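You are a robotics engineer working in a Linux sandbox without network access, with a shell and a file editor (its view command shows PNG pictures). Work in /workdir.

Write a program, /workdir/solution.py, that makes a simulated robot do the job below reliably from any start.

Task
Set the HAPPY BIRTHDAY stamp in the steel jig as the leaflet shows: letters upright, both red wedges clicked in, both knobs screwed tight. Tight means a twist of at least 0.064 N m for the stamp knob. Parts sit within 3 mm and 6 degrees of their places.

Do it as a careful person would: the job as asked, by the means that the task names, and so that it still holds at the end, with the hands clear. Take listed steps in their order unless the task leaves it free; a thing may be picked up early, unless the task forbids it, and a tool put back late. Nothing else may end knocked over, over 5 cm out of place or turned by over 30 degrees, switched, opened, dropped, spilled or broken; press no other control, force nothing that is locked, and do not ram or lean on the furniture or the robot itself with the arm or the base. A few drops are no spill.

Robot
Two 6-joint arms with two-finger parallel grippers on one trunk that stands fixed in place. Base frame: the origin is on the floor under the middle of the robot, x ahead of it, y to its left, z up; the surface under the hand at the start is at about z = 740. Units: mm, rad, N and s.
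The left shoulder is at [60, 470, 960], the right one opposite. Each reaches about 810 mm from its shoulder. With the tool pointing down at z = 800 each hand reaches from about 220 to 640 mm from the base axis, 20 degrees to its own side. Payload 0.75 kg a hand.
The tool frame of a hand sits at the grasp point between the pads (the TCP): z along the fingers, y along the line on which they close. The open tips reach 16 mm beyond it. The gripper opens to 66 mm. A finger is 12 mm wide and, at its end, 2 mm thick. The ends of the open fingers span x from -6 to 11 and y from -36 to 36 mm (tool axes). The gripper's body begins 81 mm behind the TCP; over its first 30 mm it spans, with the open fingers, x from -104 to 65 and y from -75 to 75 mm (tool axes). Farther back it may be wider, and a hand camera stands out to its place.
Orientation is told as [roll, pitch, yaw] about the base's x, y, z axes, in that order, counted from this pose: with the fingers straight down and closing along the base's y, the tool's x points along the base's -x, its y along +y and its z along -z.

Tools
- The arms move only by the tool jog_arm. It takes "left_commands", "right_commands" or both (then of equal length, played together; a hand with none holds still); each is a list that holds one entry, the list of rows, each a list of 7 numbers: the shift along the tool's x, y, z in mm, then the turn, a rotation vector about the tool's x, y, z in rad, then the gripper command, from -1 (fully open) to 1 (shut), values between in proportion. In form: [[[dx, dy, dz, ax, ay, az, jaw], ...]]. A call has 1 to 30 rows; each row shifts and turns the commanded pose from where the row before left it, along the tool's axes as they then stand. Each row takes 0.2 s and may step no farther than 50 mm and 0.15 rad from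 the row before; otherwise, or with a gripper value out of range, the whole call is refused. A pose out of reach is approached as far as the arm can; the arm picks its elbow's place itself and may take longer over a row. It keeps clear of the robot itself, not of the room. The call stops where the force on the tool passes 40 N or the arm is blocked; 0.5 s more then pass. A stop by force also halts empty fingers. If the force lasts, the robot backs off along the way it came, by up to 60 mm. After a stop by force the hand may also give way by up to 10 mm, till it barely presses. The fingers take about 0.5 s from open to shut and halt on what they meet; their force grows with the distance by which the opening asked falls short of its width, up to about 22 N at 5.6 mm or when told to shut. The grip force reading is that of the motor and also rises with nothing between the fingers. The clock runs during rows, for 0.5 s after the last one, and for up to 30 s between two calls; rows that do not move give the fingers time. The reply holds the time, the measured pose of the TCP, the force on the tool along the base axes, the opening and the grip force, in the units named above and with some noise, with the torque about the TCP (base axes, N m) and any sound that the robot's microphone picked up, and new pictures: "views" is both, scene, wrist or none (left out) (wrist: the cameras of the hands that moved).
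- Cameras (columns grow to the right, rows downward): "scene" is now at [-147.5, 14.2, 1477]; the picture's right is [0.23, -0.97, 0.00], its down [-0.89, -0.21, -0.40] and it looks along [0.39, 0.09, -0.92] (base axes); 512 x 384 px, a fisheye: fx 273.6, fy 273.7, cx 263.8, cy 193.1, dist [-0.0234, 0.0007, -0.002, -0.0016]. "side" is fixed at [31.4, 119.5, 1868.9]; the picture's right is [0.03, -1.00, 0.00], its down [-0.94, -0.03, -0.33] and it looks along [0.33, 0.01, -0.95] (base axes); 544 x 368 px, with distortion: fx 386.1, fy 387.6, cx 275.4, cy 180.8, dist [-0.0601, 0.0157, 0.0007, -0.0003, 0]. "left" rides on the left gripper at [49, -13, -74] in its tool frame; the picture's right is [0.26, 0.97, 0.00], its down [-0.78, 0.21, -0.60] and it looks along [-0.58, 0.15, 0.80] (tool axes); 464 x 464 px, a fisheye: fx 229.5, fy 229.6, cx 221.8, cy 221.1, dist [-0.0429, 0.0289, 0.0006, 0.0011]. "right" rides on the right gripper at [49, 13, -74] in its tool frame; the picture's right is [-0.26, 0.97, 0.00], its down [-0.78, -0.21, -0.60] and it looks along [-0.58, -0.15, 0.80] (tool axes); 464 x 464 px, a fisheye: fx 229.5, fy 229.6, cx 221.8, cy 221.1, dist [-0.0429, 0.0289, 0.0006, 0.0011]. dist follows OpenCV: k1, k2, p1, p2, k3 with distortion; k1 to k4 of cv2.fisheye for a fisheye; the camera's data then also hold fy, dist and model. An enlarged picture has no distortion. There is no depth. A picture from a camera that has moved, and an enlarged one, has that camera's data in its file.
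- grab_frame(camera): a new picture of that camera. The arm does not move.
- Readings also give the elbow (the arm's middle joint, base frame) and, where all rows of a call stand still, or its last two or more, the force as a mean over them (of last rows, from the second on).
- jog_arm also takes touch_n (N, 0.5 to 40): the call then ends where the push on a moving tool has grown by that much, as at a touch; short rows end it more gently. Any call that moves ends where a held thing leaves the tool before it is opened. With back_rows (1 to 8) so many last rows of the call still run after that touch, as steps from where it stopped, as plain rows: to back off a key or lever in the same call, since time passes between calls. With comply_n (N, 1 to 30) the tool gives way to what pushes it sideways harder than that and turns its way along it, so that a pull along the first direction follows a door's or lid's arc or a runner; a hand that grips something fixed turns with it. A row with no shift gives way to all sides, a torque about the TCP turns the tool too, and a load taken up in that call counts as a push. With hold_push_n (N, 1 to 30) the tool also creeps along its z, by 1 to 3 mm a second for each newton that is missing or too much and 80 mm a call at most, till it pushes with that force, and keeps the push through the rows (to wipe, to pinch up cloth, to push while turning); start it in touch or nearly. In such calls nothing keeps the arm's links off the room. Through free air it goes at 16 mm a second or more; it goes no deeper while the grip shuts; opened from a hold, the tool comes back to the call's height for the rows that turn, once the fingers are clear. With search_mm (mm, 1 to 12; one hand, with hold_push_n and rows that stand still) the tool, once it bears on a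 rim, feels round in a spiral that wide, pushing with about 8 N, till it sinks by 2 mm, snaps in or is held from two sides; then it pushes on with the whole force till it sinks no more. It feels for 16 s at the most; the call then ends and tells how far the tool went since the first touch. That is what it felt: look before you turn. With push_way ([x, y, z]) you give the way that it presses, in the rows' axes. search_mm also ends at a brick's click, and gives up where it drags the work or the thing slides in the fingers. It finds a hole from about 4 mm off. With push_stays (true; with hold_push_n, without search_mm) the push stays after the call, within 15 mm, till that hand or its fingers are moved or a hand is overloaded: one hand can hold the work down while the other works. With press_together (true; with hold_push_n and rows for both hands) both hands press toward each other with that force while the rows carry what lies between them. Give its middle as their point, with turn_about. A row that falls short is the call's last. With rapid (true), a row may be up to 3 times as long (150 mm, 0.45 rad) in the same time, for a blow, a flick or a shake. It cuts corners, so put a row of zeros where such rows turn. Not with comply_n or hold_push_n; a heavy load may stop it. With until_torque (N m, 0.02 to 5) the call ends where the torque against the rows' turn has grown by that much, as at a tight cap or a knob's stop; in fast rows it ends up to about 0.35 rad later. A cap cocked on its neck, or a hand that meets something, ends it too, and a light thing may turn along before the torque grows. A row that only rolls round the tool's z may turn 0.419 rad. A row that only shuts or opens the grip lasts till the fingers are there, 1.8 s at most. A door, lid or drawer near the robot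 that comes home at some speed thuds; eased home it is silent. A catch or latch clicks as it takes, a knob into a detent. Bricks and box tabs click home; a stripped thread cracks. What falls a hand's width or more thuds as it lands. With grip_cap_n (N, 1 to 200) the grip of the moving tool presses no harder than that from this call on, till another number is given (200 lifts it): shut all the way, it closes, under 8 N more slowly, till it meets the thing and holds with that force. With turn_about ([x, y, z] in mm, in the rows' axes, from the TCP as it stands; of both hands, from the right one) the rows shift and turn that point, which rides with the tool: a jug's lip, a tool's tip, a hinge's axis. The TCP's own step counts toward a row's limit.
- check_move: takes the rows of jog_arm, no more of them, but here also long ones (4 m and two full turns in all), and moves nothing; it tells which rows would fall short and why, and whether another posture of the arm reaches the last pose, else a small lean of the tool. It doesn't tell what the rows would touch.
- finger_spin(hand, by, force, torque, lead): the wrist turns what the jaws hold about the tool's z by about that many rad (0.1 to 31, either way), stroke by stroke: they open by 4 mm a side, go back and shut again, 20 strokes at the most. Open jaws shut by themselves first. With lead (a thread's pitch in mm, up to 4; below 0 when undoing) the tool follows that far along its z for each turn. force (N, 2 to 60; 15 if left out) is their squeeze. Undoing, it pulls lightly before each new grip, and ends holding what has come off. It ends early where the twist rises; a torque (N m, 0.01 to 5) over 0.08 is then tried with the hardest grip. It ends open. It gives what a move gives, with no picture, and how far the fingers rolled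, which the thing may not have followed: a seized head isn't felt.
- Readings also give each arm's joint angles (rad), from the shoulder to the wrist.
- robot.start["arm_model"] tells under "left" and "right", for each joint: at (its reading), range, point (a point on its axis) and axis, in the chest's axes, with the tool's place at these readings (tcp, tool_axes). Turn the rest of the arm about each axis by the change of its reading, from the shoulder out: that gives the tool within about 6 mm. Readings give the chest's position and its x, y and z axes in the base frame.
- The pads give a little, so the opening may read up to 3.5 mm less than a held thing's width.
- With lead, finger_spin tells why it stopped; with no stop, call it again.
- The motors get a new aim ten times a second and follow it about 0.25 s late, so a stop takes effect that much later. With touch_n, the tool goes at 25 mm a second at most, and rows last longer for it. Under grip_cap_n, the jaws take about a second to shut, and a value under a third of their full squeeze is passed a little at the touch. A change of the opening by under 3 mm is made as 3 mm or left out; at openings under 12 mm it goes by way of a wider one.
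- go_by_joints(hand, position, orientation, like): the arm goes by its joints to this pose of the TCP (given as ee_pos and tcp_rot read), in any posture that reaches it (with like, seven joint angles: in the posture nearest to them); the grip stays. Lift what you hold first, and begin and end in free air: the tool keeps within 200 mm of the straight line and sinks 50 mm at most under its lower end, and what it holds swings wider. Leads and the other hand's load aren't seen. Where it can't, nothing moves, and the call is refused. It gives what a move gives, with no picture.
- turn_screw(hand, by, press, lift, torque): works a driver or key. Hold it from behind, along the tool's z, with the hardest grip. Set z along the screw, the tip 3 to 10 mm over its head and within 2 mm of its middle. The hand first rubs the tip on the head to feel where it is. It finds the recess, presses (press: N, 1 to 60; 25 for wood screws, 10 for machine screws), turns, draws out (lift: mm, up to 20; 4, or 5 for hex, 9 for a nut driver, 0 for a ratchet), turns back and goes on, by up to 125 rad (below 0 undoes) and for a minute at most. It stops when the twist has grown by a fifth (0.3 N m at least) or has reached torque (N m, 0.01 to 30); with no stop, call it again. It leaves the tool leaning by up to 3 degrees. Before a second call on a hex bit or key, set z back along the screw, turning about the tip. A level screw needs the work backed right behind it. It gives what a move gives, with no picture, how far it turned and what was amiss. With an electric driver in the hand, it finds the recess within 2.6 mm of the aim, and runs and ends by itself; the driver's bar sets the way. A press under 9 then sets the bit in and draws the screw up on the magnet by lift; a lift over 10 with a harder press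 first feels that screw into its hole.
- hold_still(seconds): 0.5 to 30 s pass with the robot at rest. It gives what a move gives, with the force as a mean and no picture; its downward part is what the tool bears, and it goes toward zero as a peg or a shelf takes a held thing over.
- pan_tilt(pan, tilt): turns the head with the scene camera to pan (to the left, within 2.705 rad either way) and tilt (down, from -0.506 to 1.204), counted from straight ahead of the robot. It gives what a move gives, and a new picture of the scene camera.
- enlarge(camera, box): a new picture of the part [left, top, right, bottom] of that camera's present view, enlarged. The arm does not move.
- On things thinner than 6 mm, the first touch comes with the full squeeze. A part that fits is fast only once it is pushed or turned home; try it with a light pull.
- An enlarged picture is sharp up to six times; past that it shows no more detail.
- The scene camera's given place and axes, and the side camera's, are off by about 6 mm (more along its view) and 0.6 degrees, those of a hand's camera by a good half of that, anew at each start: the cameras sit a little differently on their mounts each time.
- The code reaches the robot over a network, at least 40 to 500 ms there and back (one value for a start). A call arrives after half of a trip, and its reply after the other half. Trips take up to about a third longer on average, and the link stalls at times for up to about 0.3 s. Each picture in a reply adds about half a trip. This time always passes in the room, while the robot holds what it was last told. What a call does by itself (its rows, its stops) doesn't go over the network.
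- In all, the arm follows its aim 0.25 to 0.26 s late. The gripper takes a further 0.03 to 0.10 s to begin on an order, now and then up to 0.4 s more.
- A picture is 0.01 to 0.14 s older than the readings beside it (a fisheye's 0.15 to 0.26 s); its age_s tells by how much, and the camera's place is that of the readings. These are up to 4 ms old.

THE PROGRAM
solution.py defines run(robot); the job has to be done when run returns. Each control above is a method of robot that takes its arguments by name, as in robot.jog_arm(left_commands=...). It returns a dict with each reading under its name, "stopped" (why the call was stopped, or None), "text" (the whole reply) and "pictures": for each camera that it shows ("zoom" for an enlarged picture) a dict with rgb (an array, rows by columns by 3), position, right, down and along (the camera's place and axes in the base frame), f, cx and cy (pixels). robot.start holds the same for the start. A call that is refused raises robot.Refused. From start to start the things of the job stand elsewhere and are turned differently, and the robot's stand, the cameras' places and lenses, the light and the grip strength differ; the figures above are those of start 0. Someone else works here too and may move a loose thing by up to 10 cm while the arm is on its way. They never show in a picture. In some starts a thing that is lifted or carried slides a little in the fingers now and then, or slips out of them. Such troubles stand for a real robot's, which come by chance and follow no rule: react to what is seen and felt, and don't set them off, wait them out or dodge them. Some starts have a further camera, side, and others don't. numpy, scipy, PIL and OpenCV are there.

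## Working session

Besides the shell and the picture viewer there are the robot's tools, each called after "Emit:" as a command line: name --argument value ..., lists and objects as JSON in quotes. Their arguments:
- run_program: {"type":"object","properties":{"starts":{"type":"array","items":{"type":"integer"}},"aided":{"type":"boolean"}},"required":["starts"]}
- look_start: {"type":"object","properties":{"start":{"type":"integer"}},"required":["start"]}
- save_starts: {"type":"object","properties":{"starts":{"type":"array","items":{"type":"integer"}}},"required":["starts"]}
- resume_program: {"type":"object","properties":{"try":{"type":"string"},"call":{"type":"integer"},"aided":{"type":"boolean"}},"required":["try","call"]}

Start 0 reads:
time_s: 0.0
left_ee_pos: [381.4, 635.1, 963.8]
left_tcp_rot: [-0.016, 0.031, 0.002]
left_ft_force: [0.2, -0.5, -0.4]
left_moment: [-0.03, 0.05, -0.01]
left_width: 66.1
left_grasp_force: 0.2
left_joint angles: [-0.475, 0.077, 0.0, 1.801, 0.0, 1.299, -0.475]
left_elbow: [132.9, 508.2, 1254.0]
right_ee_pos: [367.6, -301.4, 1050.4]
right_tcp_rot: [-0.005, 0.007, 0.002]
right_ft_force: [-0.2, 0.6, -0.5]
right_moment: [0.0, 0.01, 0.01]
right_width: 66.1
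right_grasp_force: 0.1
right_joint angles: [0.503, -0.023, 0.0, 1.63, 0.0, 1.543, 0.499]
right_elbow: [106.0, -444.7, 1260.9]
chest position: [-0.1, -0.0, 960.1]
chest axes: [[1.0, 0.0, 0.0], [0.0, 1.0, 0.0], [0.0, 0.0, 1.0]]
head pan, tilt: [0.234, 1.161]
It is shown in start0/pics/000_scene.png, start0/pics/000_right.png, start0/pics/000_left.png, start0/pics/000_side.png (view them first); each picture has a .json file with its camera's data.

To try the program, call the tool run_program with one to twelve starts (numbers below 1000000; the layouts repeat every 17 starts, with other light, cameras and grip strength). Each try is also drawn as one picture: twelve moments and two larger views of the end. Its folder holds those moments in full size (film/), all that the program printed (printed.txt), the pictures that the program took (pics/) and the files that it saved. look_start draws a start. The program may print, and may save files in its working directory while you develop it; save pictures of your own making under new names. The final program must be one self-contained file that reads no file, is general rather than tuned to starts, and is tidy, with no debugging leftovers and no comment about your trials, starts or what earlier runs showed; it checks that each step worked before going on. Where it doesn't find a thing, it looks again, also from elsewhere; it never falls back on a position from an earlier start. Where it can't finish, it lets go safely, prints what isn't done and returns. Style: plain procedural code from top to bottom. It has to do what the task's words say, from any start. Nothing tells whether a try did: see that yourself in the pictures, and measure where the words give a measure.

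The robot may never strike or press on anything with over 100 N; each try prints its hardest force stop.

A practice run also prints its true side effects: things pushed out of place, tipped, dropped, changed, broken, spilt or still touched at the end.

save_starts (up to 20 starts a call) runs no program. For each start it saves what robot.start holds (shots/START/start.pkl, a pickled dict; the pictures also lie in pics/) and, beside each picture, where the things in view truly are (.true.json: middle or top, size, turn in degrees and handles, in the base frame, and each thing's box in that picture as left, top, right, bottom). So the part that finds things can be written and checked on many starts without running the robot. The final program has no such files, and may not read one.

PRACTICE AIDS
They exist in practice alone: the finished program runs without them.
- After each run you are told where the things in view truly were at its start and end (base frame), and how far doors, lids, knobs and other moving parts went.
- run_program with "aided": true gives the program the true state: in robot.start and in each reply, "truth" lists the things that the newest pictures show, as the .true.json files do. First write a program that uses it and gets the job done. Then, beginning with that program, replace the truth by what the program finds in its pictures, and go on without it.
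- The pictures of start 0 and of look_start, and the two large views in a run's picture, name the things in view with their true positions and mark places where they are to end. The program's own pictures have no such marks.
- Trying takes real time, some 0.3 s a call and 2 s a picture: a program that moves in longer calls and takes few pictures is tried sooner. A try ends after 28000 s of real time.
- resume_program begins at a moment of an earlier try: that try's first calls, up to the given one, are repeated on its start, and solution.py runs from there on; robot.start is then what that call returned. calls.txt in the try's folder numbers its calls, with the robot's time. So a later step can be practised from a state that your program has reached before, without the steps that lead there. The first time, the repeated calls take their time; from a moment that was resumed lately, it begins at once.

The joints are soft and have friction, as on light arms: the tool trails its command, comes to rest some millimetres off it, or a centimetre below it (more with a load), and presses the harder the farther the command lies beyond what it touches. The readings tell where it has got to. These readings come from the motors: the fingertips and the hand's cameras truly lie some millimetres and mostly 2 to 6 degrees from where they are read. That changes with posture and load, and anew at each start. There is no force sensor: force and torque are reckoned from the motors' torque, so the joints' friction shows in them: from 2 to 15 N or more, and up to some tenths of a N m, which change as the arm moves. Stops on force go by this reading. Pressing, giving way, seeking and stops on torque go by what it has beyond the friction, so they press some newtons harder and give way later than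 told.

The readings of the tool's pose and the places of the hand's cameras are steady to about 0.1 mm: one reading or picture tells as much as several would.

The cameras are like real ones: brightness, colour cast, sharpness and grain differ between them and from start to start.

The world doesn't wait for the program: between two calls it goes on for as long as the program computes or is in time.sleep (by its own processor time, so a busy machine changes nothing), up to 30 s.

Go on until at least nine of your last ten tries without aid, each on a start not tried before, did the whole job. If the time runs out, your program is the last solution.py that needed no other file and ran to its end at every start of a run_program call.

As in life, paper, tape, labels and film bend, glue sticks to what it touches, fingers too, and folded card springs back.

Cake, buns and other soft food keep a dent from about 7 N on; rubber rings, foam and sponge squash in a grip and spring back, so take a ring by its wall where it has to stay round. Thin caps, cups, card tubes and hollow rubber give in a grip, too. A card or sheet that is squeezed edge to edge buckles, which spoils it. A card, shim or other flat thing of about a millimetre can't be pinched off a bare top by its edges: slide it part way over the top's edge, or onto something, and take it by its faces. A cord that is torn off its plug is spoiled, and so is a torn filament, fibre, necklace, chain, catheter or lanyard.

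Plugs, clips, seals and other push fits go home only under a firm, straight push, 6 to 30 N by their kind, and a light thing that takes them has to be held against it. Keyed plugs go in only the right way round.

```bash
cd /workdir; ls -laR . | head -50; for f in start0/pics/*.json; do echo $f; cat $f; echo; done; nproc; free -g; python3 -c "import cv2, scipy, numpy; print(cv2.__version__, scipy.__version__, numpy.__version__)"
```

```text
.:
total 16
drwxr-xr-x  4 agent agent 4096 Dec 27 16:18 .
drwxr-xr-x 22 root  root  4096 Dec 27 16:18 ..
drwxr-xr-x  2 agent agent 4096 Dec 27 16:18 pics
drwxr-xr-x  3 agent agent 4096 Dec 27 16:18 start0

./pics:
total 8
drwxr-xr-x 2 agent agent 4096 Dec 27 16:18 .
drwxr-xr-x 4 agent agent 4096 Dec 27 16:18 ..

./start0:
total 12
drwxr-xr-x 3 agent agent 4096 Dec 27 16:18 .
drwxr-xr-x 4 agent agent 4096 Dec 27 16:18 ..
drwxr-xr-x 2 agent agent 4096 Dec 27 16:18 pics

./start0/pics:
total 1228
drwxr-xr-x 2 agent agent   4096 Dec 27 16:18 .
drwxr-xr-x 3 agent agent   4096 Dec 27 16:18 ..
-rw-r--r-- 1 agent agent    272 Jan  1  1970 000_left.json
-rw-r--r-- 1 agent agent 318134 Jan  1  1970 000_left.png
-rw-r--r-- 1 agent agent    275 Jan  1  1970 000_right.json
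-rw-r--r-- 1 agent agent 333562 Jan  1  1970 000_right.png
-rw-r--r-- 1 agent agent    272 Jan  1  1970 000_scene.json
-rw-r--r-- 1 agent agent 287075 Jan  1  1970 000_scene.png
-rw-r--r-- 1 agent agent    274 Jan  1  1970 000_side.json
-rw-r--r-- 1 agent agent 284128 Jan  1  1970 000_side.png
start0/pics/000_left.json
{"position": [335.5, 622.9, 1039.0], "right": [-0.2585, 0.9659, -0.0079], "down": [0.7933, 0.2169, 0.569], "along": [0.5513, 0.1408, -0.8223], "f": 229.5, "cx": 221.8, "cy": 221.1, "fy": 229.6, "dist": [-0.0429, 0.0289, 0.0006, 0.0011], "model": "fisheye", "age_s": 0.205}
start0/pics/000_right.json
{"position": [319.2, -288.3, 1124.4], "right": [0.2533, 0.9674, -0.0066], "down": [0.7808, -0.2003, 0.5919], "along": [0.5712, -0.1551, -0.8061], "f": 229.5, "cx": 221.8, "cy": 221.1, "fy": 229.6, "dist": [-0.0429, 0.0289, 0.0006, 0.0011], "model": "fisheye", "age_s": 0.183}
start0/pics/000_scene.json
{"position": [-147.5, 14.2, 1477.0], "right": [0.2324, -0.9726, 0.0], "down": [-0.8919, -0.2131, -0.3988], "along": [0.3879, 0.0927, -0.917], "f": 273.6, "cx": 263.8, "cy": 193.1, "fy": 273.7, "dist": [-0.0234, 0.0007, -0.002, -0.0016], "model": "fisheye", "age_s": 0.219}
start0/pics/000_side.json
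{"position": [31.4, 119.5, 1868.9], "right": [0.0269, -0.9996, 0.0], "down": [-0.9449, -0.0255, -0.3262], "along": [0.3261, 0.0088, -0.9453], "f": 386.1, "cx": 275.4, "cy": 180.8, "fy": 387.6, "dist": [-0.0601, 0.0157, 0.0007, -0.0003, 0], "model": "radial", "age_s": 0.068}
2
               total        used        free      shared  buff/cache   available
Mem:               3           0           3           0           0           3
Swap:              0           0           0
4.12.0 1.16.1 2.3.5
```

View /workdir/start0/pics/000_scene.png

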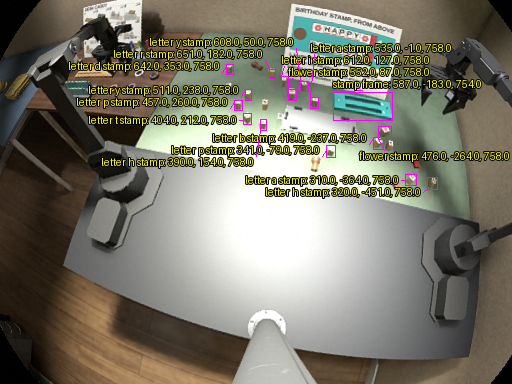

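View /workdir/start0/pics/000_right.png

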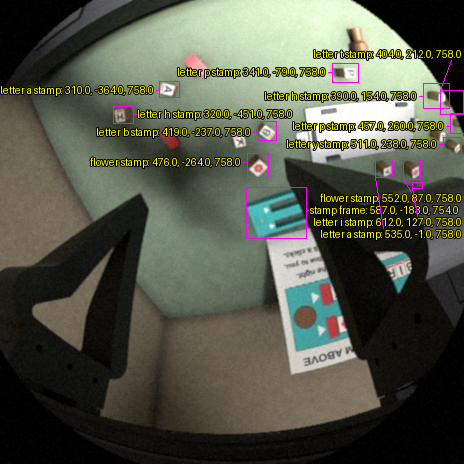

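View /workdir/start0/pics/000_left.png

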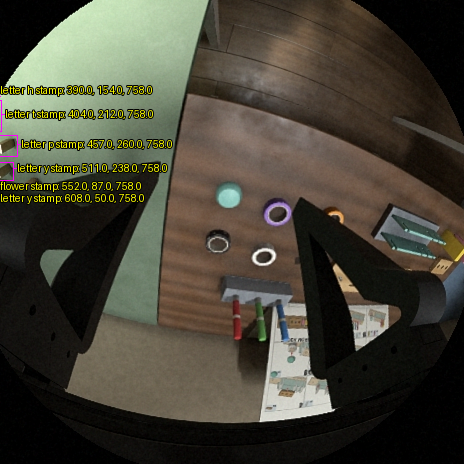

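View /workdir/start0/pics/000_side.png

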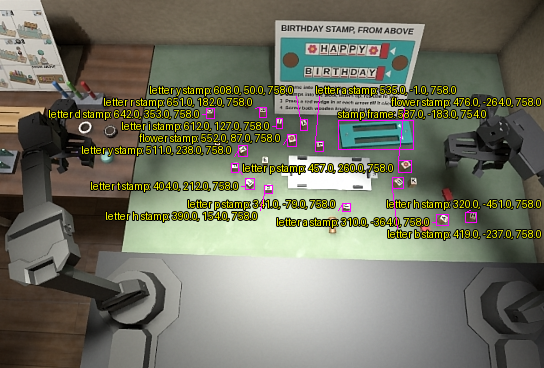

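Emit:
save_starts --starts '[0,1,2,3,4,5,6,7,8,9,10,11,12,13,14,15,16]'

```text
shots/0: start.pkl, pics/000_scene.true.json, pics/000_right.true.json, pics/000_left.true.json, pics/000_side.true.json
shots/1: start.pkl, pics/000_scene.true.json, pics/000_right.true.json, pics/000_left.true.json, pics/000_side.true.json
shots/2: start.pkl, pics/000_scene.true.json, pics/000_right.true.json, pics/000_left.true.json, pics/000_side.true.json
shots/3: start.pkl, pics/000_scene.true.json, pics/000_right.true.json, pics/000_left.true.json, pics/000_side.true.json
shots/4: start.pkl, pics/000_scene.true.json, pics/000_right.true.json, pics/000_left.true.json, pics/000_side.true.json
shots/5: start.pkl, pics/000_scene.true.json, pics/000_right.true.json, pics/000_left.true.json, pics/000_side.true.json
shots/6: start.pkl, pics/000_scene.true.json, pics/000_right.true.json, pics/000_left.true.json, pics/000_side.true.json
shots/7: start.pkl, pics/000_scene.true.json, pics/000_right.true.json, pics/000_left.true.json, pics/000_side.true.json
shots/8: start.pkl, pics/000_scene.true.json, pics/000_right.true.json, pics/000_left.true.json, pics/000_side.true.json
shots/9: start.pkl, pics/000_scene.true.json, pics/000_right.true.json, pics/000_left.true.json, pics/000_side.true.json
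shots/10: start.pkl, pics/000_scene.true.json, pics/000_right.true.json, pics/000_left.true.json, pics/000_side.true.json
shots/11: start.pkl, pics/000_scene.true.json, pics/000_right.true.json, pics/000_left.true.json, pics/000_side.true.json
shots/12: start.pkl, pics/000_scene.true.json, pics/000_right.true.json, pics/000_left.true.json, pics/000_side.true.json
shots/13: start.pkl, pics/000_scene.true.json, pics/000_right.true.json, pics/000_left.true.json, pics/000_side.true.json
shots/14: start.pkl, pics/000_scene.true.json, pics/000_right.true.json, pics/000_left.true.json, pics/000_side.true.json
shots/15: start.pkl, pics/000_scene.true.json, pics/000_right.true.json, pics/000_left.true.json, pics/000_side.true.json
shots/16: start.pkl, pics/000_scene.true.json, pics/000_right.true.json, pics/000_left.true.json, pics/000_side.true.json
```

```bash
cd /workdir; ls -la shots/0 shots/0/pics; cat shots/0/pics/000_scene.true.json; echo; python3 -c "
import pickle
d=pickle.load(open('shots/0/start.pkl','rb'))
for k,v in d.items():
    if k=='pictures':
        for c,p in v.items(): print(c,{a:(b if a!='rgb' else b.shape) for a,b in p.items()})
    else: print(k,':',v)
"; pip list 2>/dev/null
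```

```text
shots/0:
total 2444
drwxr-xr-x  3 agent agent    4096 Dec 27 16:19 .
drwxr-xr-x 19 agent agent    4096 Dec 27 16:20 ..
drwxr-xr-x  2 agent agent    4096 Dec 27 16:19 pics
-rw-r--r--  1 agent agent 2487649 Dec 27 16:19 start.pkl

shots/0/pics:
total 1220
drwxr-xr-x 2 agent agent   4096 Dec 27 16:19 .
drwxr-xr-x 3 agent agent   4096 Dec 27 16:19 ..
-rw-r--r-- 1 agent agent    272 Jan  1  1970 000_left.json
-rw-r--r-- 1 agent agent 326833 Jan  1  1970 000_left.png
-rw-r--r-- 1 agent agent   2498 Jan  1  1970 000_left.true.json
-rw-r--r-- 1 agent agent    275 Jan  1  1970 000_right.json
-rw-r--r-- 1 agent agent 335387 Jan  1  1970 000_right.png
-rw-r--r-- 1 agent agent   2701 Jan  1  1970 000_right.true.json
-rw-r--r-- 1 agent agent    272 Jan  1  1970 000_scene.json
-rw-r--r-- 1 agent agent 274336 Jan  1  1970 000_scene.png
-rw-r--r-- 1 agent agent   2782 Jan  1  1970 000_scene.true.json
-rw-r--r-- 1 agent agent    274 Jan  1  1970 000_side.json
-rw-r--r-- 1 agent agent 269106 Jan  1  1970 000_side.png
-rw-r--r-- 1 agent agent   2794 Jan  1  1970 000_side.true.json
{"time_s": 0.0, "things": [{"name": "stamp frame", "centre": [587.0, -183.0, 754.0], "size": [228.0, 80.0, 28.0], "yaw": -84.0, "tilt": 0, "foot_top_z": [740.0, 768.0], "box": [333, 92, 392, 120]}, {"name": "flower stamp", "centre": [552.0, 87.0, 758.0], "size": [24.0, 20.0, 36.0], "yaw": 15.0, "tilt": 0, "foot_top_z": [740.0, 776.0], "box": [288, 89, 296, 100]}, {"name": "letter h stamp", "centre": [320.0, -451.0, 758.0], "size": [16.0, 20.0, 36.0], "yaw": -106.0, "tilt": 0, "foot_top_z": [740.0, 776.0], "box": [427, 177, 437, 189]}, {"name": "letter a stamp", "centre": [310.0, -364.0, 758.0], "size": [16.0, 20.0, 36.0], "yaw": -36.0, "tilt": 0, "foot_top_z": [740.0, 776.0], "box": [405, 174, 416, 185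]}, {"name": "letter p stamp", "centre": [341.0, -79.0, 758.0], "size": [16.0, 20.0, 36.0], "yaw": -2.0, "tilt": 0, "foot_top_z": [740.0, 776.0], "box": [326, 145, 335, 157]}, {"name": "letter p stamp", "centre": [457.0, 260.0, 758.0], "size": [16.0, 20.0, 36.0], "yaw": -176.0, "tilt": 0, "foot_top_z": [740.0, 776.0], "box": [234, 100, 242, 110]}, {"name": "letter y stamp", "centre": [511.0, 238.0, 758.0], "size": [16.0, 20.0, 36.0], "yaw": -146.0, "tilt": 0, "foot_top_z": [740.0, 776.0], "box": [245, 89, 251, 100]}, {"name": "flower stamp", "centre": [476.0, -264.0, 758.0], "size": [24.0, 20.0, 36.0], "yaw": 123.0, "tilt": 0, "foot_top_z": [740.0, 776.0], "box": [378, 126, 391, 139]}, {"name": "letter b stamp", "centre": [419.0, -237.0, 758.0], "size": [16.0, 20.0, 36.0], "yaw": 132.0, "tilt": 0, "foot_top_z": [740.0, 776.0], "box": [373, 137, 383, 149]}, {"name": "letter i stamp", "centre": [612.0, 127.0, 758.0], "size": [16.0, 20.0, 36.0], "yaw": 81.0, "tilt": 0, "foot_top_z": [740.0, 776.0], "box": [281, 76, 288, 87]}, {"name": "letter r stamp", "centre": [651.0, 182.0, 758.0], "size": [16.0, 20.0, 36.0], "yaw": -177.0, "tilt": 0, "foot_top_z": [740.0, 776.0], "box": [269, 69, 275, 78]}, {"name": "letter t stamp", "centre": [404.0, 212.0, 758.0], "size": [16.0, 20.0, 36.0], "yaw": 139.0, "tilt": 0, "foot_top_z": [740.0, 776.0], "box": [243, 113, 251, 124]}, {"name": "letter h stamp", "centre": [390.0, 154.0, 758.0], "size": [16.0, 20.0, 36.0], "yaw": -175.0, "tilt": 0, "foot_top_z": [740.0, 776.0], "box": [260, 119, 266, 130]}, {"name": "letter d stamp", "centre": [642.0, 353.0, 758.0], "size": [16.0, 20.0, 36.0], "yaw": 180.0, "tilt": 0, "foot_top_z": [740.0, 776.0], "box": [226, 64, 233, 74]}, {"name": "letter a stamp", "centre": [535.0, -1.0, 758.0], "size": [16.0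, 20.0, 36.0], "yaw": -170.0, "tilt": 0, "foot_top_z": [740.0, 776.0], "box": [310, 97, 318, 108]}, {"name": "letter y stamp", "centre": [608.0, 50.0, 758.0], "size": [16.0, 20.0, 36.0], "yaw": 114.0, "tilt": 0, "foot_top_z": [740.0, 776.0], "box": [300, 81, 308, 91]}]}
stopped : None
text : time_s: 0.0
left_ee_pos: [381.4, 635.1, 963.8]
left_tcp_rot: [-0.016, 0.031, 0.002]
left_ft_force: [0.2, -0.5, -0.4]
left_moment: [-0.03, 0.05, -0.01]
left_width: 66.1
left_grasp_force: 0.2
left_joint angles: [-0.475, 0.077, 0.0, 1.801, 0.0, 1.299, -0.475]
left_elbow: [132.9, 508.2, 1254.0]
right_ee_pos: [367.6, -301.4, 1050.4]
right_tcp_rot: [-0.005, 0.007, 0.002]
right_ft_force: [-0.2, 0.6, -0.5]
right_moment: [0.0, 0.01, 0.01]
right_width: 66.1
right_grasp_force: 0.1
right_joint angles: [0.503, -0.023, 0.0, 1.63, 0.0, 1.543, 0.499]
right_elbow: [106.0, -444.7, 1260.9]
chest position: [-0.1, -0.0, 960.1]
chest axes: [[1.0, 0.0, 0.0], [0.0, 1.0, 0.0], [0.0, 0.0, 1.0]]
head pan, tilt: [0.234, 1.161]
time_s : 0.0
left_ee_pos : [381.4, 635.1, 963.8]
left_tcp_rot : [-0.016, 0.031, 0.002]
left_ft_force : [0.2, -0.5, -0.4]
left_moment : [-0.03, 0.05, -0.01]
left_width : 66.1
left_grasp_force : 0.2
left_joint angles : [-0.475, 0.077, 0.0, 1.801, 0.0, 1.299, -0.475]
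left_elbow : [132.9, 508.2, 1254.0]
right_ee_pos : [367.6, -301.4, 1050.4]
right_tcp_rot : [-0.005, 0.007, 0.002]
right_ft_force : [-0.2, 0.6, -0.5]
right_moment : [0.0, 0.01, 0.01]
right_width : 66.1
right_grasp_force : 0.1
right_joint angles : [0.503, -0.023, 0.0, 1.63, 0.0, 1.543, 0.499]
right_elbow : [106.0, -444.7, 1260.9]
chest position : [-0.1, -0.0, 960.1]
chest axes : [[1.0, 0.0, 0.0], [0.0, 1.0, 0.0], [0.0, 0.0, 1.0]]
head pan, tilt : [0.234, 1.161]
scene {'position': array([-147.5,   14.2, 1477. ]), 'right': array([ 0.2324, -0.9726,  0.    ]), 'down': array([-0.8919, -0.2131, -0.3988]), 'along': array([ 0.3879,  0.0927, -0.917 ]), 'f': 273.6, 'cx': 263.8, 'cy': 193.1, 'fy': 273.7, 'dist': array([-0.0234,  0.0007, -0.002 , -0.0016]), 'model': 'fisheye', 'age_s': 0.219, 'rgb': (384, 512, 3)}
right {'position': array([ 319.2, -288.3, 1124.4]), 'right': array([ 0.2533,  0.9674, -0.0066]), 'down': array([ 0.7808, -0.2003,  0.5919]), 'along': array([ 0.5712, -0.1551, -0.8061]), 'f': 229.5, 'cx': 221.8, 'cy': 221.1, 'fy': 229.6, 'dist': array([-0.0429,  0.0289,  0.0006,  0.0011]), 'model': 'fisheye', 'age_s': 0.183, 'rgb': (464, 464, 3)}
left {'position': array([ 335.5,  622.9, 1039. ]), 'right': array([-0.2585,  0.9659, -0.0079]), 'down': array([0.7933, 0.2169, 0.569 ]), 'along': array([ 0.5513,  0.1408, -0.8223]), 'f': 229.5, 'cx': 221.8, 'cy': 221.1, 'fy': 229.6, 'dist': array([-0.0429,  0.0289,  0.0006,  0.0011]), 'model': 'fisheye', 'age_s': 0.205, 'rgb': (464, 464, 3)}
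side {'position': array([  31.4,  119.5, 1868.9]), 'right': array([ 0.0269, -0.9996,  0.    ]), 'down': array([-0.9449, -0.0255, -0.3262]), 'along': array([ 0.3261,  0.0088, -0.9453]), 'f': 386.1, 'cx': 275.4, 'cy': 180.8, 'fy': 387.6, 'dist': array([-0.0601,  0.0157,  0.0007, -0.0003,  0.    ]), 'model': 'radial', 'age_s': 0.068, 'rgb': (368, 544, 3)}
arm_model : {'left': {'at': [-0.47473, 0.07732, 0.0, 1.8017, 0.00017, 1.29818, -0.47403], 'range': [[-3.05433, 3.05433], [-1.81514, 1.22173], [0.0, 0.0], [0.03491, 3.10669], [-3.05433, 3.05433], [-1.8326, 2.19911], [-3.05433, 3.05433]], 'point': [[60.0, 470.0, -48.0], [60.0, 470.0, 0.0], [60.0, 470.0, 0.0], [133.4, 507.7, 294.5], [302.9, 594.8, 233.8], [387.7, 638.4, 203.5], [384.4, 636.7, 98.8]], 'axis': [[0.0, 0.0, -1.0], [-0.457, 0.8895, 0.0], [0.0, 0.0, 0.0], [-0.457, 0.8895, 0.0], [-0.8475, -0.4355, 0.3035], [-0.4571, 0.8894, -0.0001], [0.0317, 0.0164, 0.9994]], 'slides': [False, False, False, False, False, False, False], 'tcp': [381.4, 635.1, 3.8], 'tool_axes': [[-0.9995, -0.0012, 0.031], [-0.0017, 0.9999, -0.0164], [-0.0309, -0.0164, -0.9994]]}, 'right': {'at': [0.50213, -0.02304, 0.0, 1.63031, -0.0007, 1.54374, 0.49969], 'range': [[-3.05433, 3.05433], [-1.81514, 1.22173], [0.0, 0.0], [0.03491, 3.10669], [-3.05433, 3.05433], [-1.8326, 2.19911], [-3.05433, 3.05433]], 'point': [[60.0, -470.0, -48.1], [60.0, -470.0, 0.0], [60.0, -470.0, 0.0], [106.1, -444.7, 301.3], [281.3, -348.5, 294.0], [368.9, -300.4, 290.4], [368.1, -300.9, 185.6]], 'axis': [[0.0, 0.0, 1.0], [-0.4813, 0.8766, 0.0], [0.0, 0.0, 0.0], [-0.4813, 0.8766, 0.0], [0.876, 0.481, -0.0365], [-0.4813, 0.8765, -0.0006], [-0.0079, -0.0051, -1.0]], 'slides': [False, False, False, False, False, False, False], 'tcp': [367.4, -301.4, 90.6], 'tool_axes': [[-1.0, -0.0016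, 0.0072], [-0.0017, 1.0, -0.0051], [-0.0071, -0.0051, -1.0]]}}
```

```bash
cd /workdir; python3 -c "
import cv2
im=cv2.imread('shots/0/pics/000_side.png')
c=im[10:250,170:500]
cv2.imwrite('pics/a.png',cv2.resize(c,None,fx=4,fy=4,interpolation=cv2.INTER_CUBIC))
import numpy as np
ims=[cv2.imread(f'shots/{i}/pics/000_side.png') for i in range(17)]
print([None if i is None else i.shape for i in ims])
ims=[cv2.resize(i,(544,368)) for i in ims]
cv2.imwrite('pics/b.png',np.vstack([np.hstack(ims[r*3:r*3+3]) for r in range(3)]))
cv2.imwrite('pics/c.png',np.vstack([np.hstack((ims+ims)[r*3:r*3+3]) for r in range(3,6)]))
"
```

```text
[(368, 544, 3), (368, 544, 3), (368, 544, 3), (368, 544, 3), (368, 544, 3), (368, 544, 3), (368, 544, 3), (368, 544, 3), (368, 544, 3), (368, 544, 3), (368, 544, 3), (368, 544, 3), (368, 544, 3), (368, 544, 3), (368, 544, 3), (368, 544, 3), (368, 544, 3)]
```

View /workdir/pics/a.png

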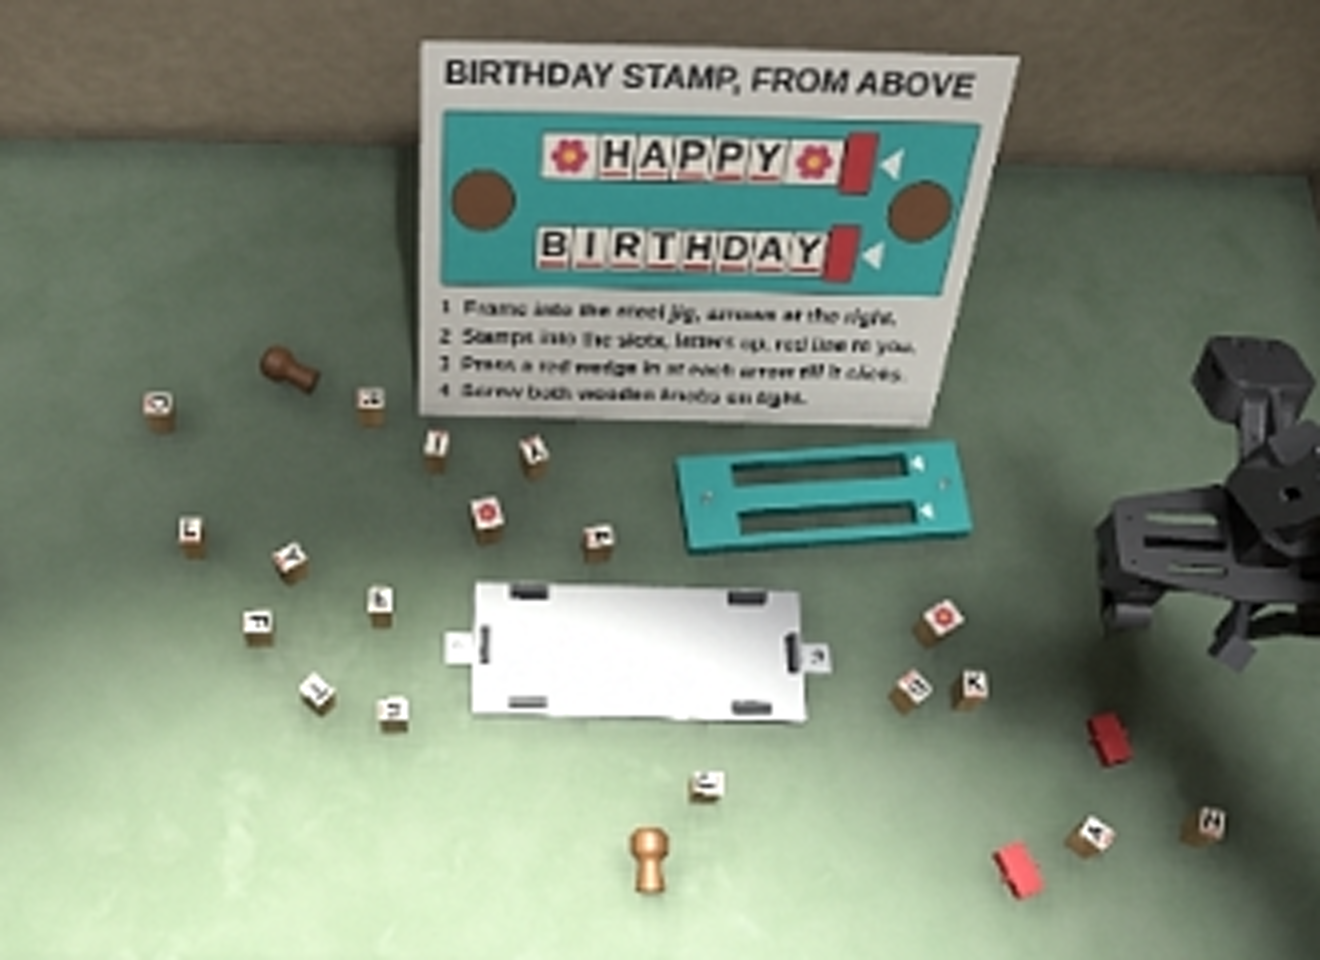

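View /workdir/pics/b.png

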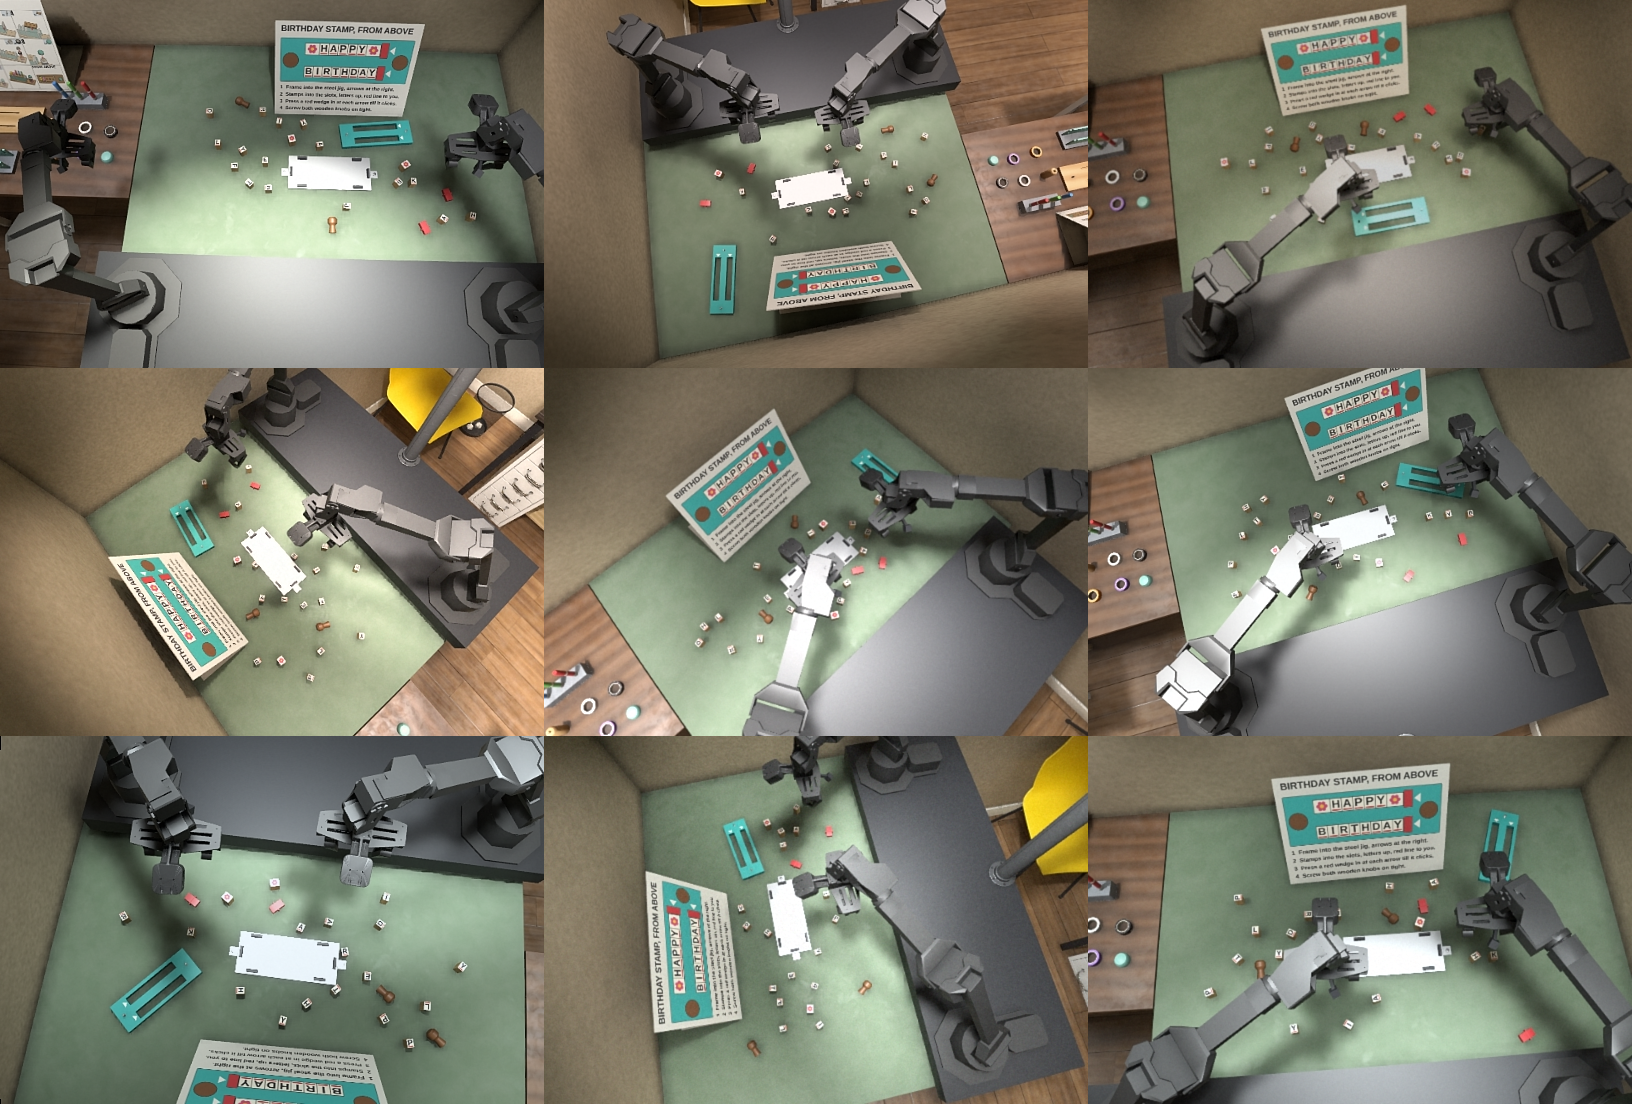

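View /workdir/pics/c.png

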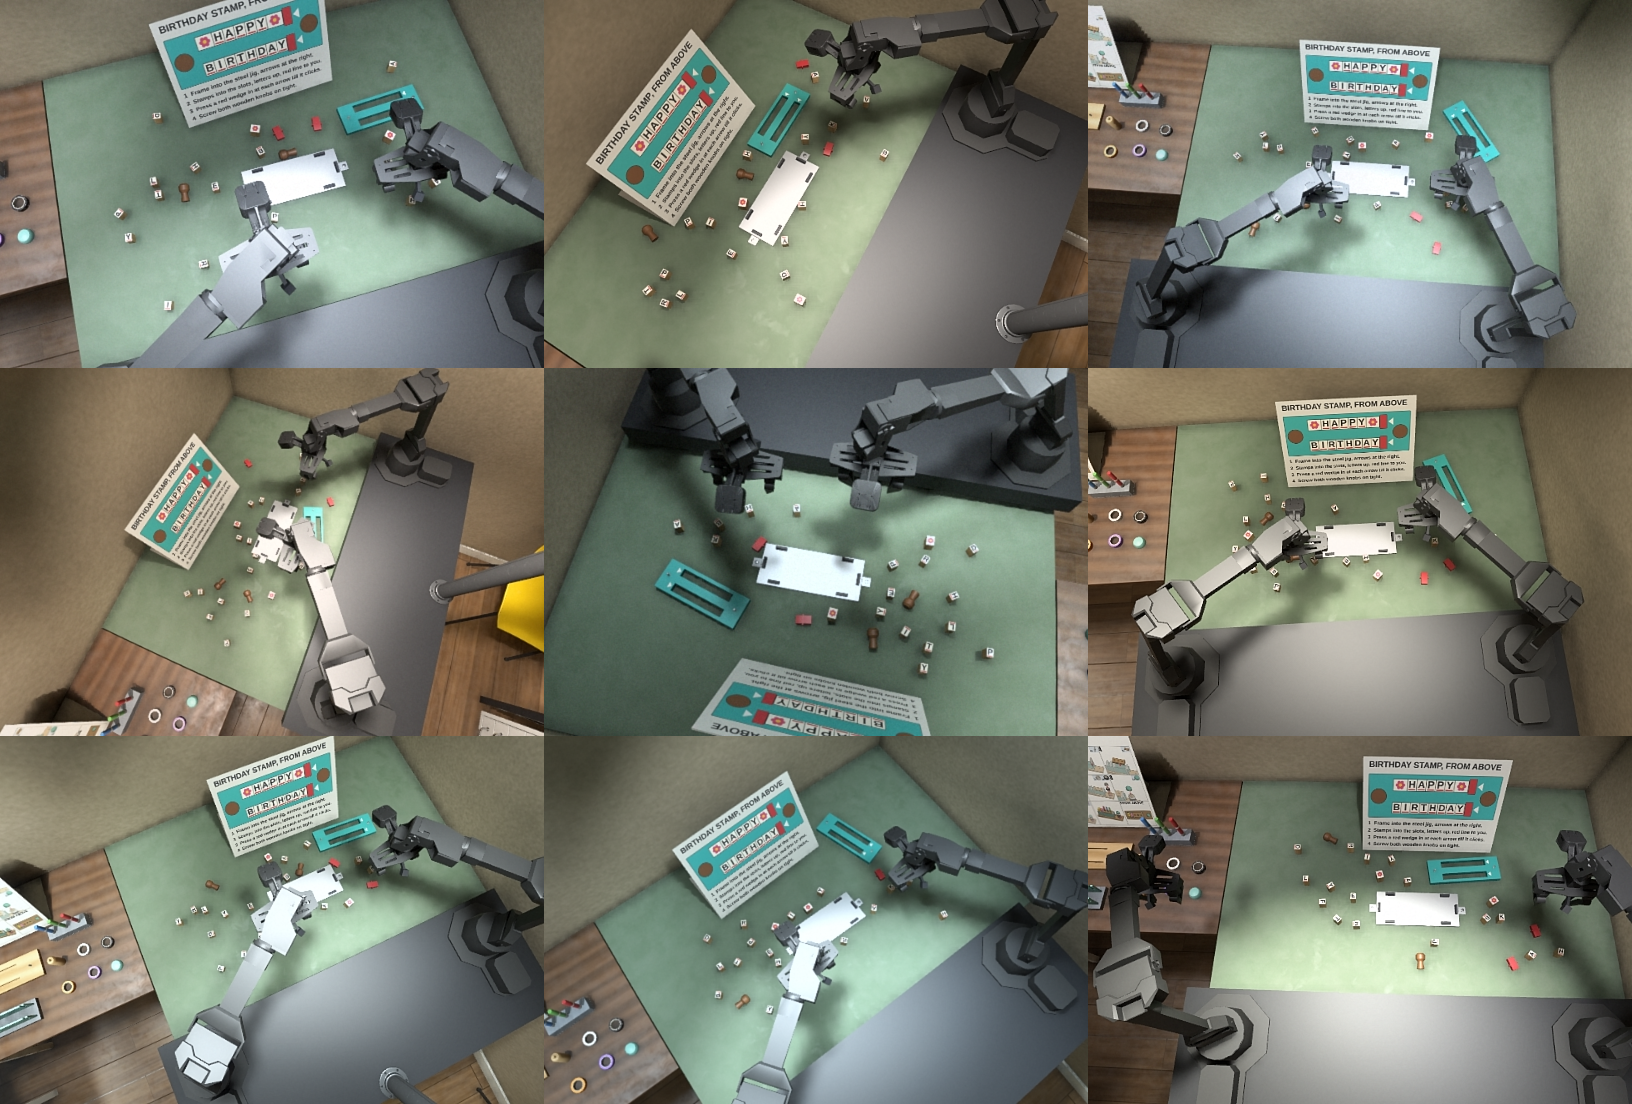

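```bash
cd /workdir; python3 -c "
import json,glob,pickle
for s in range(17):
    T={}
    for f in glob.glob(f'shots/{s}/pics/*.true.json'):
        for t in json.load(open(f))['things']:
            T[(t['name'],tuple(t.get('centre',t.get('top',[]))))]=t
    d=pickle.load(open(f'shots/{s}/start.pkl','rb'))
    print('---',s,len(T),d['left_ee_pos'],d['right_ee_pos'],d['head pan, tilt'],d['pictures']['scene']['position'],d['pictures']['scene']['f'],d['pictures']['left']['f'],d['pictures']['left']['rgb'].shape, d['pictures']['scene']['rgb'].shape)
    print('  '.join(f\"{t['name'].replace('letter ','').replace(' stamp','')}({t['centre'][0]:.0f},{t['centre'][1]:.0f},{t['centre'][2]:.0f};{t['yaw']:.0f})\" for t in T.values()))
"; cat shots/0/pics/000_right.true.json | head -c 1500
```

```text
--- 0 16 [381.4, 635.1, 963.8] [367.6, -301.4, 1050.4] [0.234, 1.161] [-147.5   14.2 1477. ] 273.6 229.5 (464, 464, 3) (384, 512, 3)
stamp frame(587,-183,754;-84)  flower(552,87,758;15)  h(320,-451,758;-106)  a(310,-364,758;-36)  p(341,-79,758;-2)  p(457,260,758;-176)  y(511,238,758;-146)  flower(476,-264,758;123)  b(419,-237,758;132)  i(612,127,758;81)  r(651,182,758;-177)  t(404,212,758;139)  h(390,154,758;-175)  d(642,353,758;180)  a(535,-1,758;-170)  y(608,50,758;114)
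--- 1 16 [342.8, 89.4, 1002.4] [317.3, -157.9, 1080.4] [-0.262, 1.107] [-143.9  -17.  1480.5] 273.6 229.5 (464, 464, 3) (384, 512, 3)
stamp frame(709,-394,754;169)  flower(557,21,758;-134)  h(318,57,758;23)  a(534,-59,758;5)  p(565,70,758;3)  p(384,74,758;-132)  y(615,307,758;155)  flower(337,-359,758;55)  b(610,-201,758;-135)  i(337,172,758;-41)  r(388,255,758;89)  t(428,288,758;75)  h(344,429,758;141)  d(585,363,758;112)  a(514,131,758;-34)  y(520,87,758;-153)
--- 2 16 [284.8, 57.0, 1053.1] [420.5, -341.7, 985.3] [0.274, 1.201] [-151.1   15.7 1474.8] 273.6 229.5 (464, 464, 3) (384, 512, 3)
stamp frame(286,-66,754;89)  flower(552,401,758;-178)  h(474,-254,758;-151)  a(514,-206,758;161)  p(316,138,758;150)  p(575,259,758;165)  y(520,6,758;162)  flower(369,-324,758;67)  b(423,-319,758;-124)  i(630,250,758;-159)  r(438,289,758;-3)  t(346,278,758;30)  h(552,-98,758;143)  d(618,113,758;-124)  a(498,-412,758;-137)  y(571,99,758;54)
--- 3 16 [349.1, 59.5, 1030.6] [406.7, -300.8, 1036.2] [-0.318, 1.086] [-143.5  -20.9 1481.8] 273.6 229.5 (464, 464, 3) (384, 512, 3)
stamp frame(616,-330,754;-98)  flower(652,257,758;88)  h(289,-391,758;62)  a(517,-53,758;14)  p(613,357,758;-153)  p(714,210,758;-100)  y(394,368,758;-47)  flower(557,-108,758;162)  b(469,-447,758;154)  i(360,102,758;81)  r(241,188,758;118)  t(420,196,758;-26)  h(388,11,758;-173)  d(277,55,758;-139)  a(574,57,758;129)  y(517,109,758;-132)
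--- 4 16 [353.1, 24.9, 975.4] [348.6, -231.2, 1011.6] [-0.096, 0.562] [-113.    -9.1 1525.1] 273.6 229.5 (464, 464, 3) (384, 512, 3)
stamp frame(566,-490,754;3)  flower(299,-2,758;-117)  h(485,-260,758;138)  a(494,-395,758;-164)  p(404,86,758;-72)  p(319,-47,758;-61)  y(347,-102,758;170)  flower(549,-185,758;95)  b(427,-276,758;22)  i(552,-132,758;-8)  r(430,296,758;70)  t(584,75,758;-55)  h(539,316,758;-86)  d(511,356,758;12)  a(389,-217,758;116)  y(398,213,758;48)
--- 5 16 [343.2, 85.9, 977.7] [411.9, -305.8, 1069.9] [0.066, 0.901] [-128.1    5.1 1495.3] 273.6 229.5 (464, 464, 3) (384, 512, 3)
stamp frame(543,-333,754;-118)  flower(454,225,758;113)  h(567,10,758;48)  a(411,-345,758;89)  p(354,381,758;8)  p(450,374,758;-108)  y(629,-44,758;-3)  flower(322,-82,758;170)  b(392,-415,758;-100)  i(358,-19,758;156)  r(526,66,758;141)  t(565,260,758;-61)  h(620,285,758;-166)  d(351,44,758;93)  a(565,-175,758;19)  y(631,221,758;25)
--- 6 16 [283.8, 61.6, 1079.9] [334.5, -250.4, 1080.5] [-0.183, 1.201] [-149.9  -10.7 1474.7] 273.6 229.5 (464, 464, 3) (384, 512, 3)
stamp frame(574,-348,754;-42)  flower(267,-90,758;105)  h(551,-138,758;7)  a(353,59,758;-10)  p(624,281,758;105)  p(575,215,758;-54)  y(425,402,758;54)  flower(321,-206,758;-123)  b(404,-460,758;-50)  i(268,200,758;-102)  r(424,106,758;106)  t(519,93,758;-135)  h(561,26,758;-134)  d(341,190,758;150)  a(376,-10,758;71)  y(609,-27,758;80)
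--- 7 16 [352.9, 32.0, 1034.7] [368.3, -290.2, 1016.0] [-0.429, 1.201] [-154.3  -24.2 1474.8] 273.6 229.5 (464, 464, 3) (384, 512, 3)
stamp frame(615,-313,754;-80)  flower(491,277,758;-102)  h(397,-423,758;137)  a(416,-333,758;161)  p(351,17,758;141)  p(577,239,758;-8)  y(590,193,758;80)  flower(513,-383,758;104)  b(470,-339,758;110)  i(472,330,758;115)  r(463,213,758;57)  t(364,-74,758;-88)  h(577,16,758;-140)  d(641,-22,758;132)  a(650,-85,758;7)  y(431,110,758;98)
--- 8 16 [353.4, 25.3, 1003.5] [413.2, -296.6, 1023.7] [0.031, 1.192] [-148.4    1.8 1475.2] 273.6 229.5 (464, 464, 3) (384, 512, 3)
stamp frame(738,-458,754;-19)  flower(412,47,758;-71)  h(424,-336,758;29)  a(632,-257,758;14)  p(380,331,758;19)  p(625,263,758;-1)  y(465,157,758;-93)  flower(524,-206,758;-26)  b(564,4,758;90)  i(280,-7,758;146)  r(565,80,758;179)  t(461,262,758;-137)  h(630,-138,758;-9)  d(519,125,758;-30)  a(337,-78,758;13)  y(279,124,758;-83)
--- 9 16 [277.2, 87.4, 1074.6] [365.1, -204.5, 1033.9] [-0.051, 0.785] [-121.6   -4.4 1505. ] 273.6 229.5 (464, 464, 3) (384, 512, 3)
stamp frame(630,-318,754;-86)  flower(653,30,758;-113)  h(362,-306,758;66)  a(741,-389,758;-27)  p(412,42,758;-111)  p(523,417,758;38)  y(456,404,758;-94)  flower(542,-309,758;45)  b(590,32,758;102)  i(273,342,758;-104)  r(346,239,758;178)  t(545,312,758;87)  h(592,206,758;-155)  d(758,275,758;171)  a(393,-383,758;105)  y(391,92,758;-59)
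--- 10 16 [383.6, 630.1, 961.8] [347.1, -233.6, 1073.0] [0.108, 0.641] [-115.7    9.9 1517.8] 273.6 229.5 (464, 464, 3) (384, 512, 3)
stamp frame(573,-237,754;-90)  flower(266,183,758;-179)  h(382,-35,758;119)  a(546,-405,758;134)  p(621,151,758;-122)  p(599,294,758;-178)  y(374,72,758;36)  flower(523,36,758;-70)  b(253,-273,758;177)  i(571,123,758;8)  r(556,353,758;-80)  t(612,349,758;-16)  h(588,-90,758;101)  d(329,148,758;-35)  a(374,-403,758;19)  y(472,-212,758;118)
--- 11 16 [352.2, 37.1, 993.4] [370.9, -305.9, 1060.6] [0.206, 0.934] [-131.5   15.7 1492.8] 273.6 229.5 (464, 464, 3) (384, 512, 3)
stamp frame(688,-412,754;34)  flower(605,-51,758;96)  h(428,-342,758;-165)  a(495,-430,758;76)  p(578,218,758;-76)  p(409,-114,758;36)  y(569,-3,758;156)  flower(656,-270,758;85)  b(421,-394,758;-125)  i(356,6,758;-23)  r(541,355,758;137)  t(347,198,758;60)  h(647,109,758;127)  d(623,-10,758;-142)  a(621,-161,758;-29)  y(621,280,758;39)
--- 12 16 [330.6, 126.9, 1022.5] [377.1, -179.9, 1009.1] [-0.164, 1.002] [-135.2  -11.9 1487.8] 273.6 229.5 (464, 464, 3) (384, 512, 3)
stamp frame(301,-78,754;111)  flower(364,226,758;-90)  h(552,-128,758;3)  a(588,-97,758;-101)  p(449,445,758;34)  p(546,385,758;95)  y(480,104,758;94)  flower(602,11,758;-176)  b(467,-403,758;-63)  i(527,59,758;-170)  r(298,78,758;-14)  t(619,315,758;27)  h(663,339,758;143)  d(423,321,758;24)  a(422,-225,758;-54)  y(571,62,758;-86)
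--- 13 16 [347.5, 67.1, 1033.7] [380.3, -172.7, 993.3] [-0.154, 0.885] [-128.   -12.2 1496.5] 273.6 229.5 (464, 464, 3) (384, 512, 3)
stamp frame(557,-285,754;-107)  flower(326,248,758;2)  h(323,-220,758;120)  a(300,-100,758;-73)  p(404,164,758;-145)  p(577,409,758;92)  y(638,263,758;90)  flower(552,38,758;-4)  b(377,-287,758;-38)  i(563,212,758;-113)  r(378,240,758;64)  t(589,269,758;82)  h(458,317,758;32)  d(327,357,758;128)  a(400,-390,758;-64)  y(527,150,758;177)
--- 14 16 [334.2, 118.2, 980.0] [359.4, -213.7, 1055.8] [-0.284, 1.159] [-148.2  -17.2 1477.1] 273.6 229.5 (464, 464, 3) (384, 512, 3)
stamp frame(621,-349,754;-163)  flower(479,308,758;-39)  h(382,-61,758;100)  a(423,-472,758;-163)  p(304,218,758;-104)  p(661,366,758;114)  y(385,102,758;-50)  flower(324,-95,758;135)  b(373,0,758;134)  i(368,293,758;-166)  r(353,227,758;135)  t(685,261,758;179)  h(605,247,758;96)  d(575,192,758;78)  a(554,29,758;118)  y(434,348,758;-93)
--- 15 16 [335.2, 115.1, 1053.0] [361.4, -211.0, 1026.7] [-0.129, 0.623] [-115.4  -12.  1519.4] 273.6 229.5 (464, 464, 3) (384, 512, 3)
stamp frame(596,-265,754;-94)  flower(615,38,758;-171)  h(473,-255,758;-101)  a(371,-66,758;-31)  p(324,342,758;-38)  p(369,177,758;64)  y(531,414,758;-92)  flower(346,-150,758;104)  b(520,9,758;106)  i(335,254,758;65)  r(548,351,758;94)  t(603,-112,758;-61)  h(379,64,758;164)  d(444,329,758;-7)  a(586,-13,758;-34)  y(490,259,758;-82)
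--- 16 16 [343.9, 85.0, 1022.4] [399.0, -293.9, 999.9] [-0.295, 0.712] [-121.9  -25.9 1511.3] 273.6 229.5 (464, 464, 3) (384, 512, 3)
stamp frame(712,-343,754;-163)  flower(586,55,758;127)  h(296,-411,758;-103)  a(449,-240,758;47)  p(511,318,758;47)  p(591,145,758;16)  y(381,217,758;-141)  flower(578,-69,758;-90)  b(420,-96,758;131)  i(588,-9,758;107)  r(657,130,758;-120)  t(562,215,758;25)  h(485,113,758;-118)  d(685,252,758;-154)  a(457,-401,758;128)  y(601,-137,758;-69)
{"time_s": 0.0, "things": [{"name": "stamp frame", "centre": [587.0, -183.0, 754.0], "size": [228.0, 80.0, 28.0], "yaw": -84.0, "tilt": 0, "foot_top_z": [740.0, 768.0], "box": [246, 187, 306, 238]}, {"name": "flower stamp", "centre": [552.0, 87.0, 758.0], "size": [24.0, 20.0, 36.0], "yaw": 15.0, "tilt": 0, "foot_top_z": [740.0, 776.0], "box": [403, 159, 420, 179]}, {"name": "letter h stamp", "centre": [320.0, -451.0, 758.0], "size": [16.0, 20.0, 36.0], "yaw": -106.0, "tilt": 0, "foot_top_z": [740.0, 776.0], "box": [113, 106, 133, 123]}, {"name": "letter a stamp", "centre": [310.0, -364.0, 758.0], "size": [16.0, 20.0, 36.0], "yaw": -36.0, "tilt": 0, "foot_top_z": [740.0, 776.0], "box": [159, 81, 179, 97]}, {"name": "letter p stamp", "centre": [341.0, -79.0, 758.0], "size": [16.0, 20.0, 36.0], "yaw": -2.0, "tilt": 0, "foot_top_z": [740.0, 776.0], "box": [332, 63, 358, 82]}, {"name": "letter p stamp", "centre": [457.0, 260.0, 758.0], "size": [16.0, 20.0, 36.0], "yaw": -176.0, "tilt": 0, "foot_top_z": [740.0, 776.0], "box": [450, 113, 471, 133]}, {"name": "letter y stamp", "centre": [511.0, 238.0, 758.0], "size": [16.0, 20.0, 36.0], "yaw": -146.0, "tilt": 0, "foot_top_z": [740.0, 776.0], "box": [443, 137, 461, 155]}, {"name": "flower stamp", "centre": [476.0, -264.0, 758.0], "size": [24.0, 20.0, 36.0], "yaw":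 123.0, "tilt": 0, "foot_top_z": [740.0, 776.0], "box": [247, 153, 268, 177]}, {"name": "letter b stamp", "centre": [419.0, -237.0, 758.0], "size": [16.0, 20.0, 36.0], "yaw":
```

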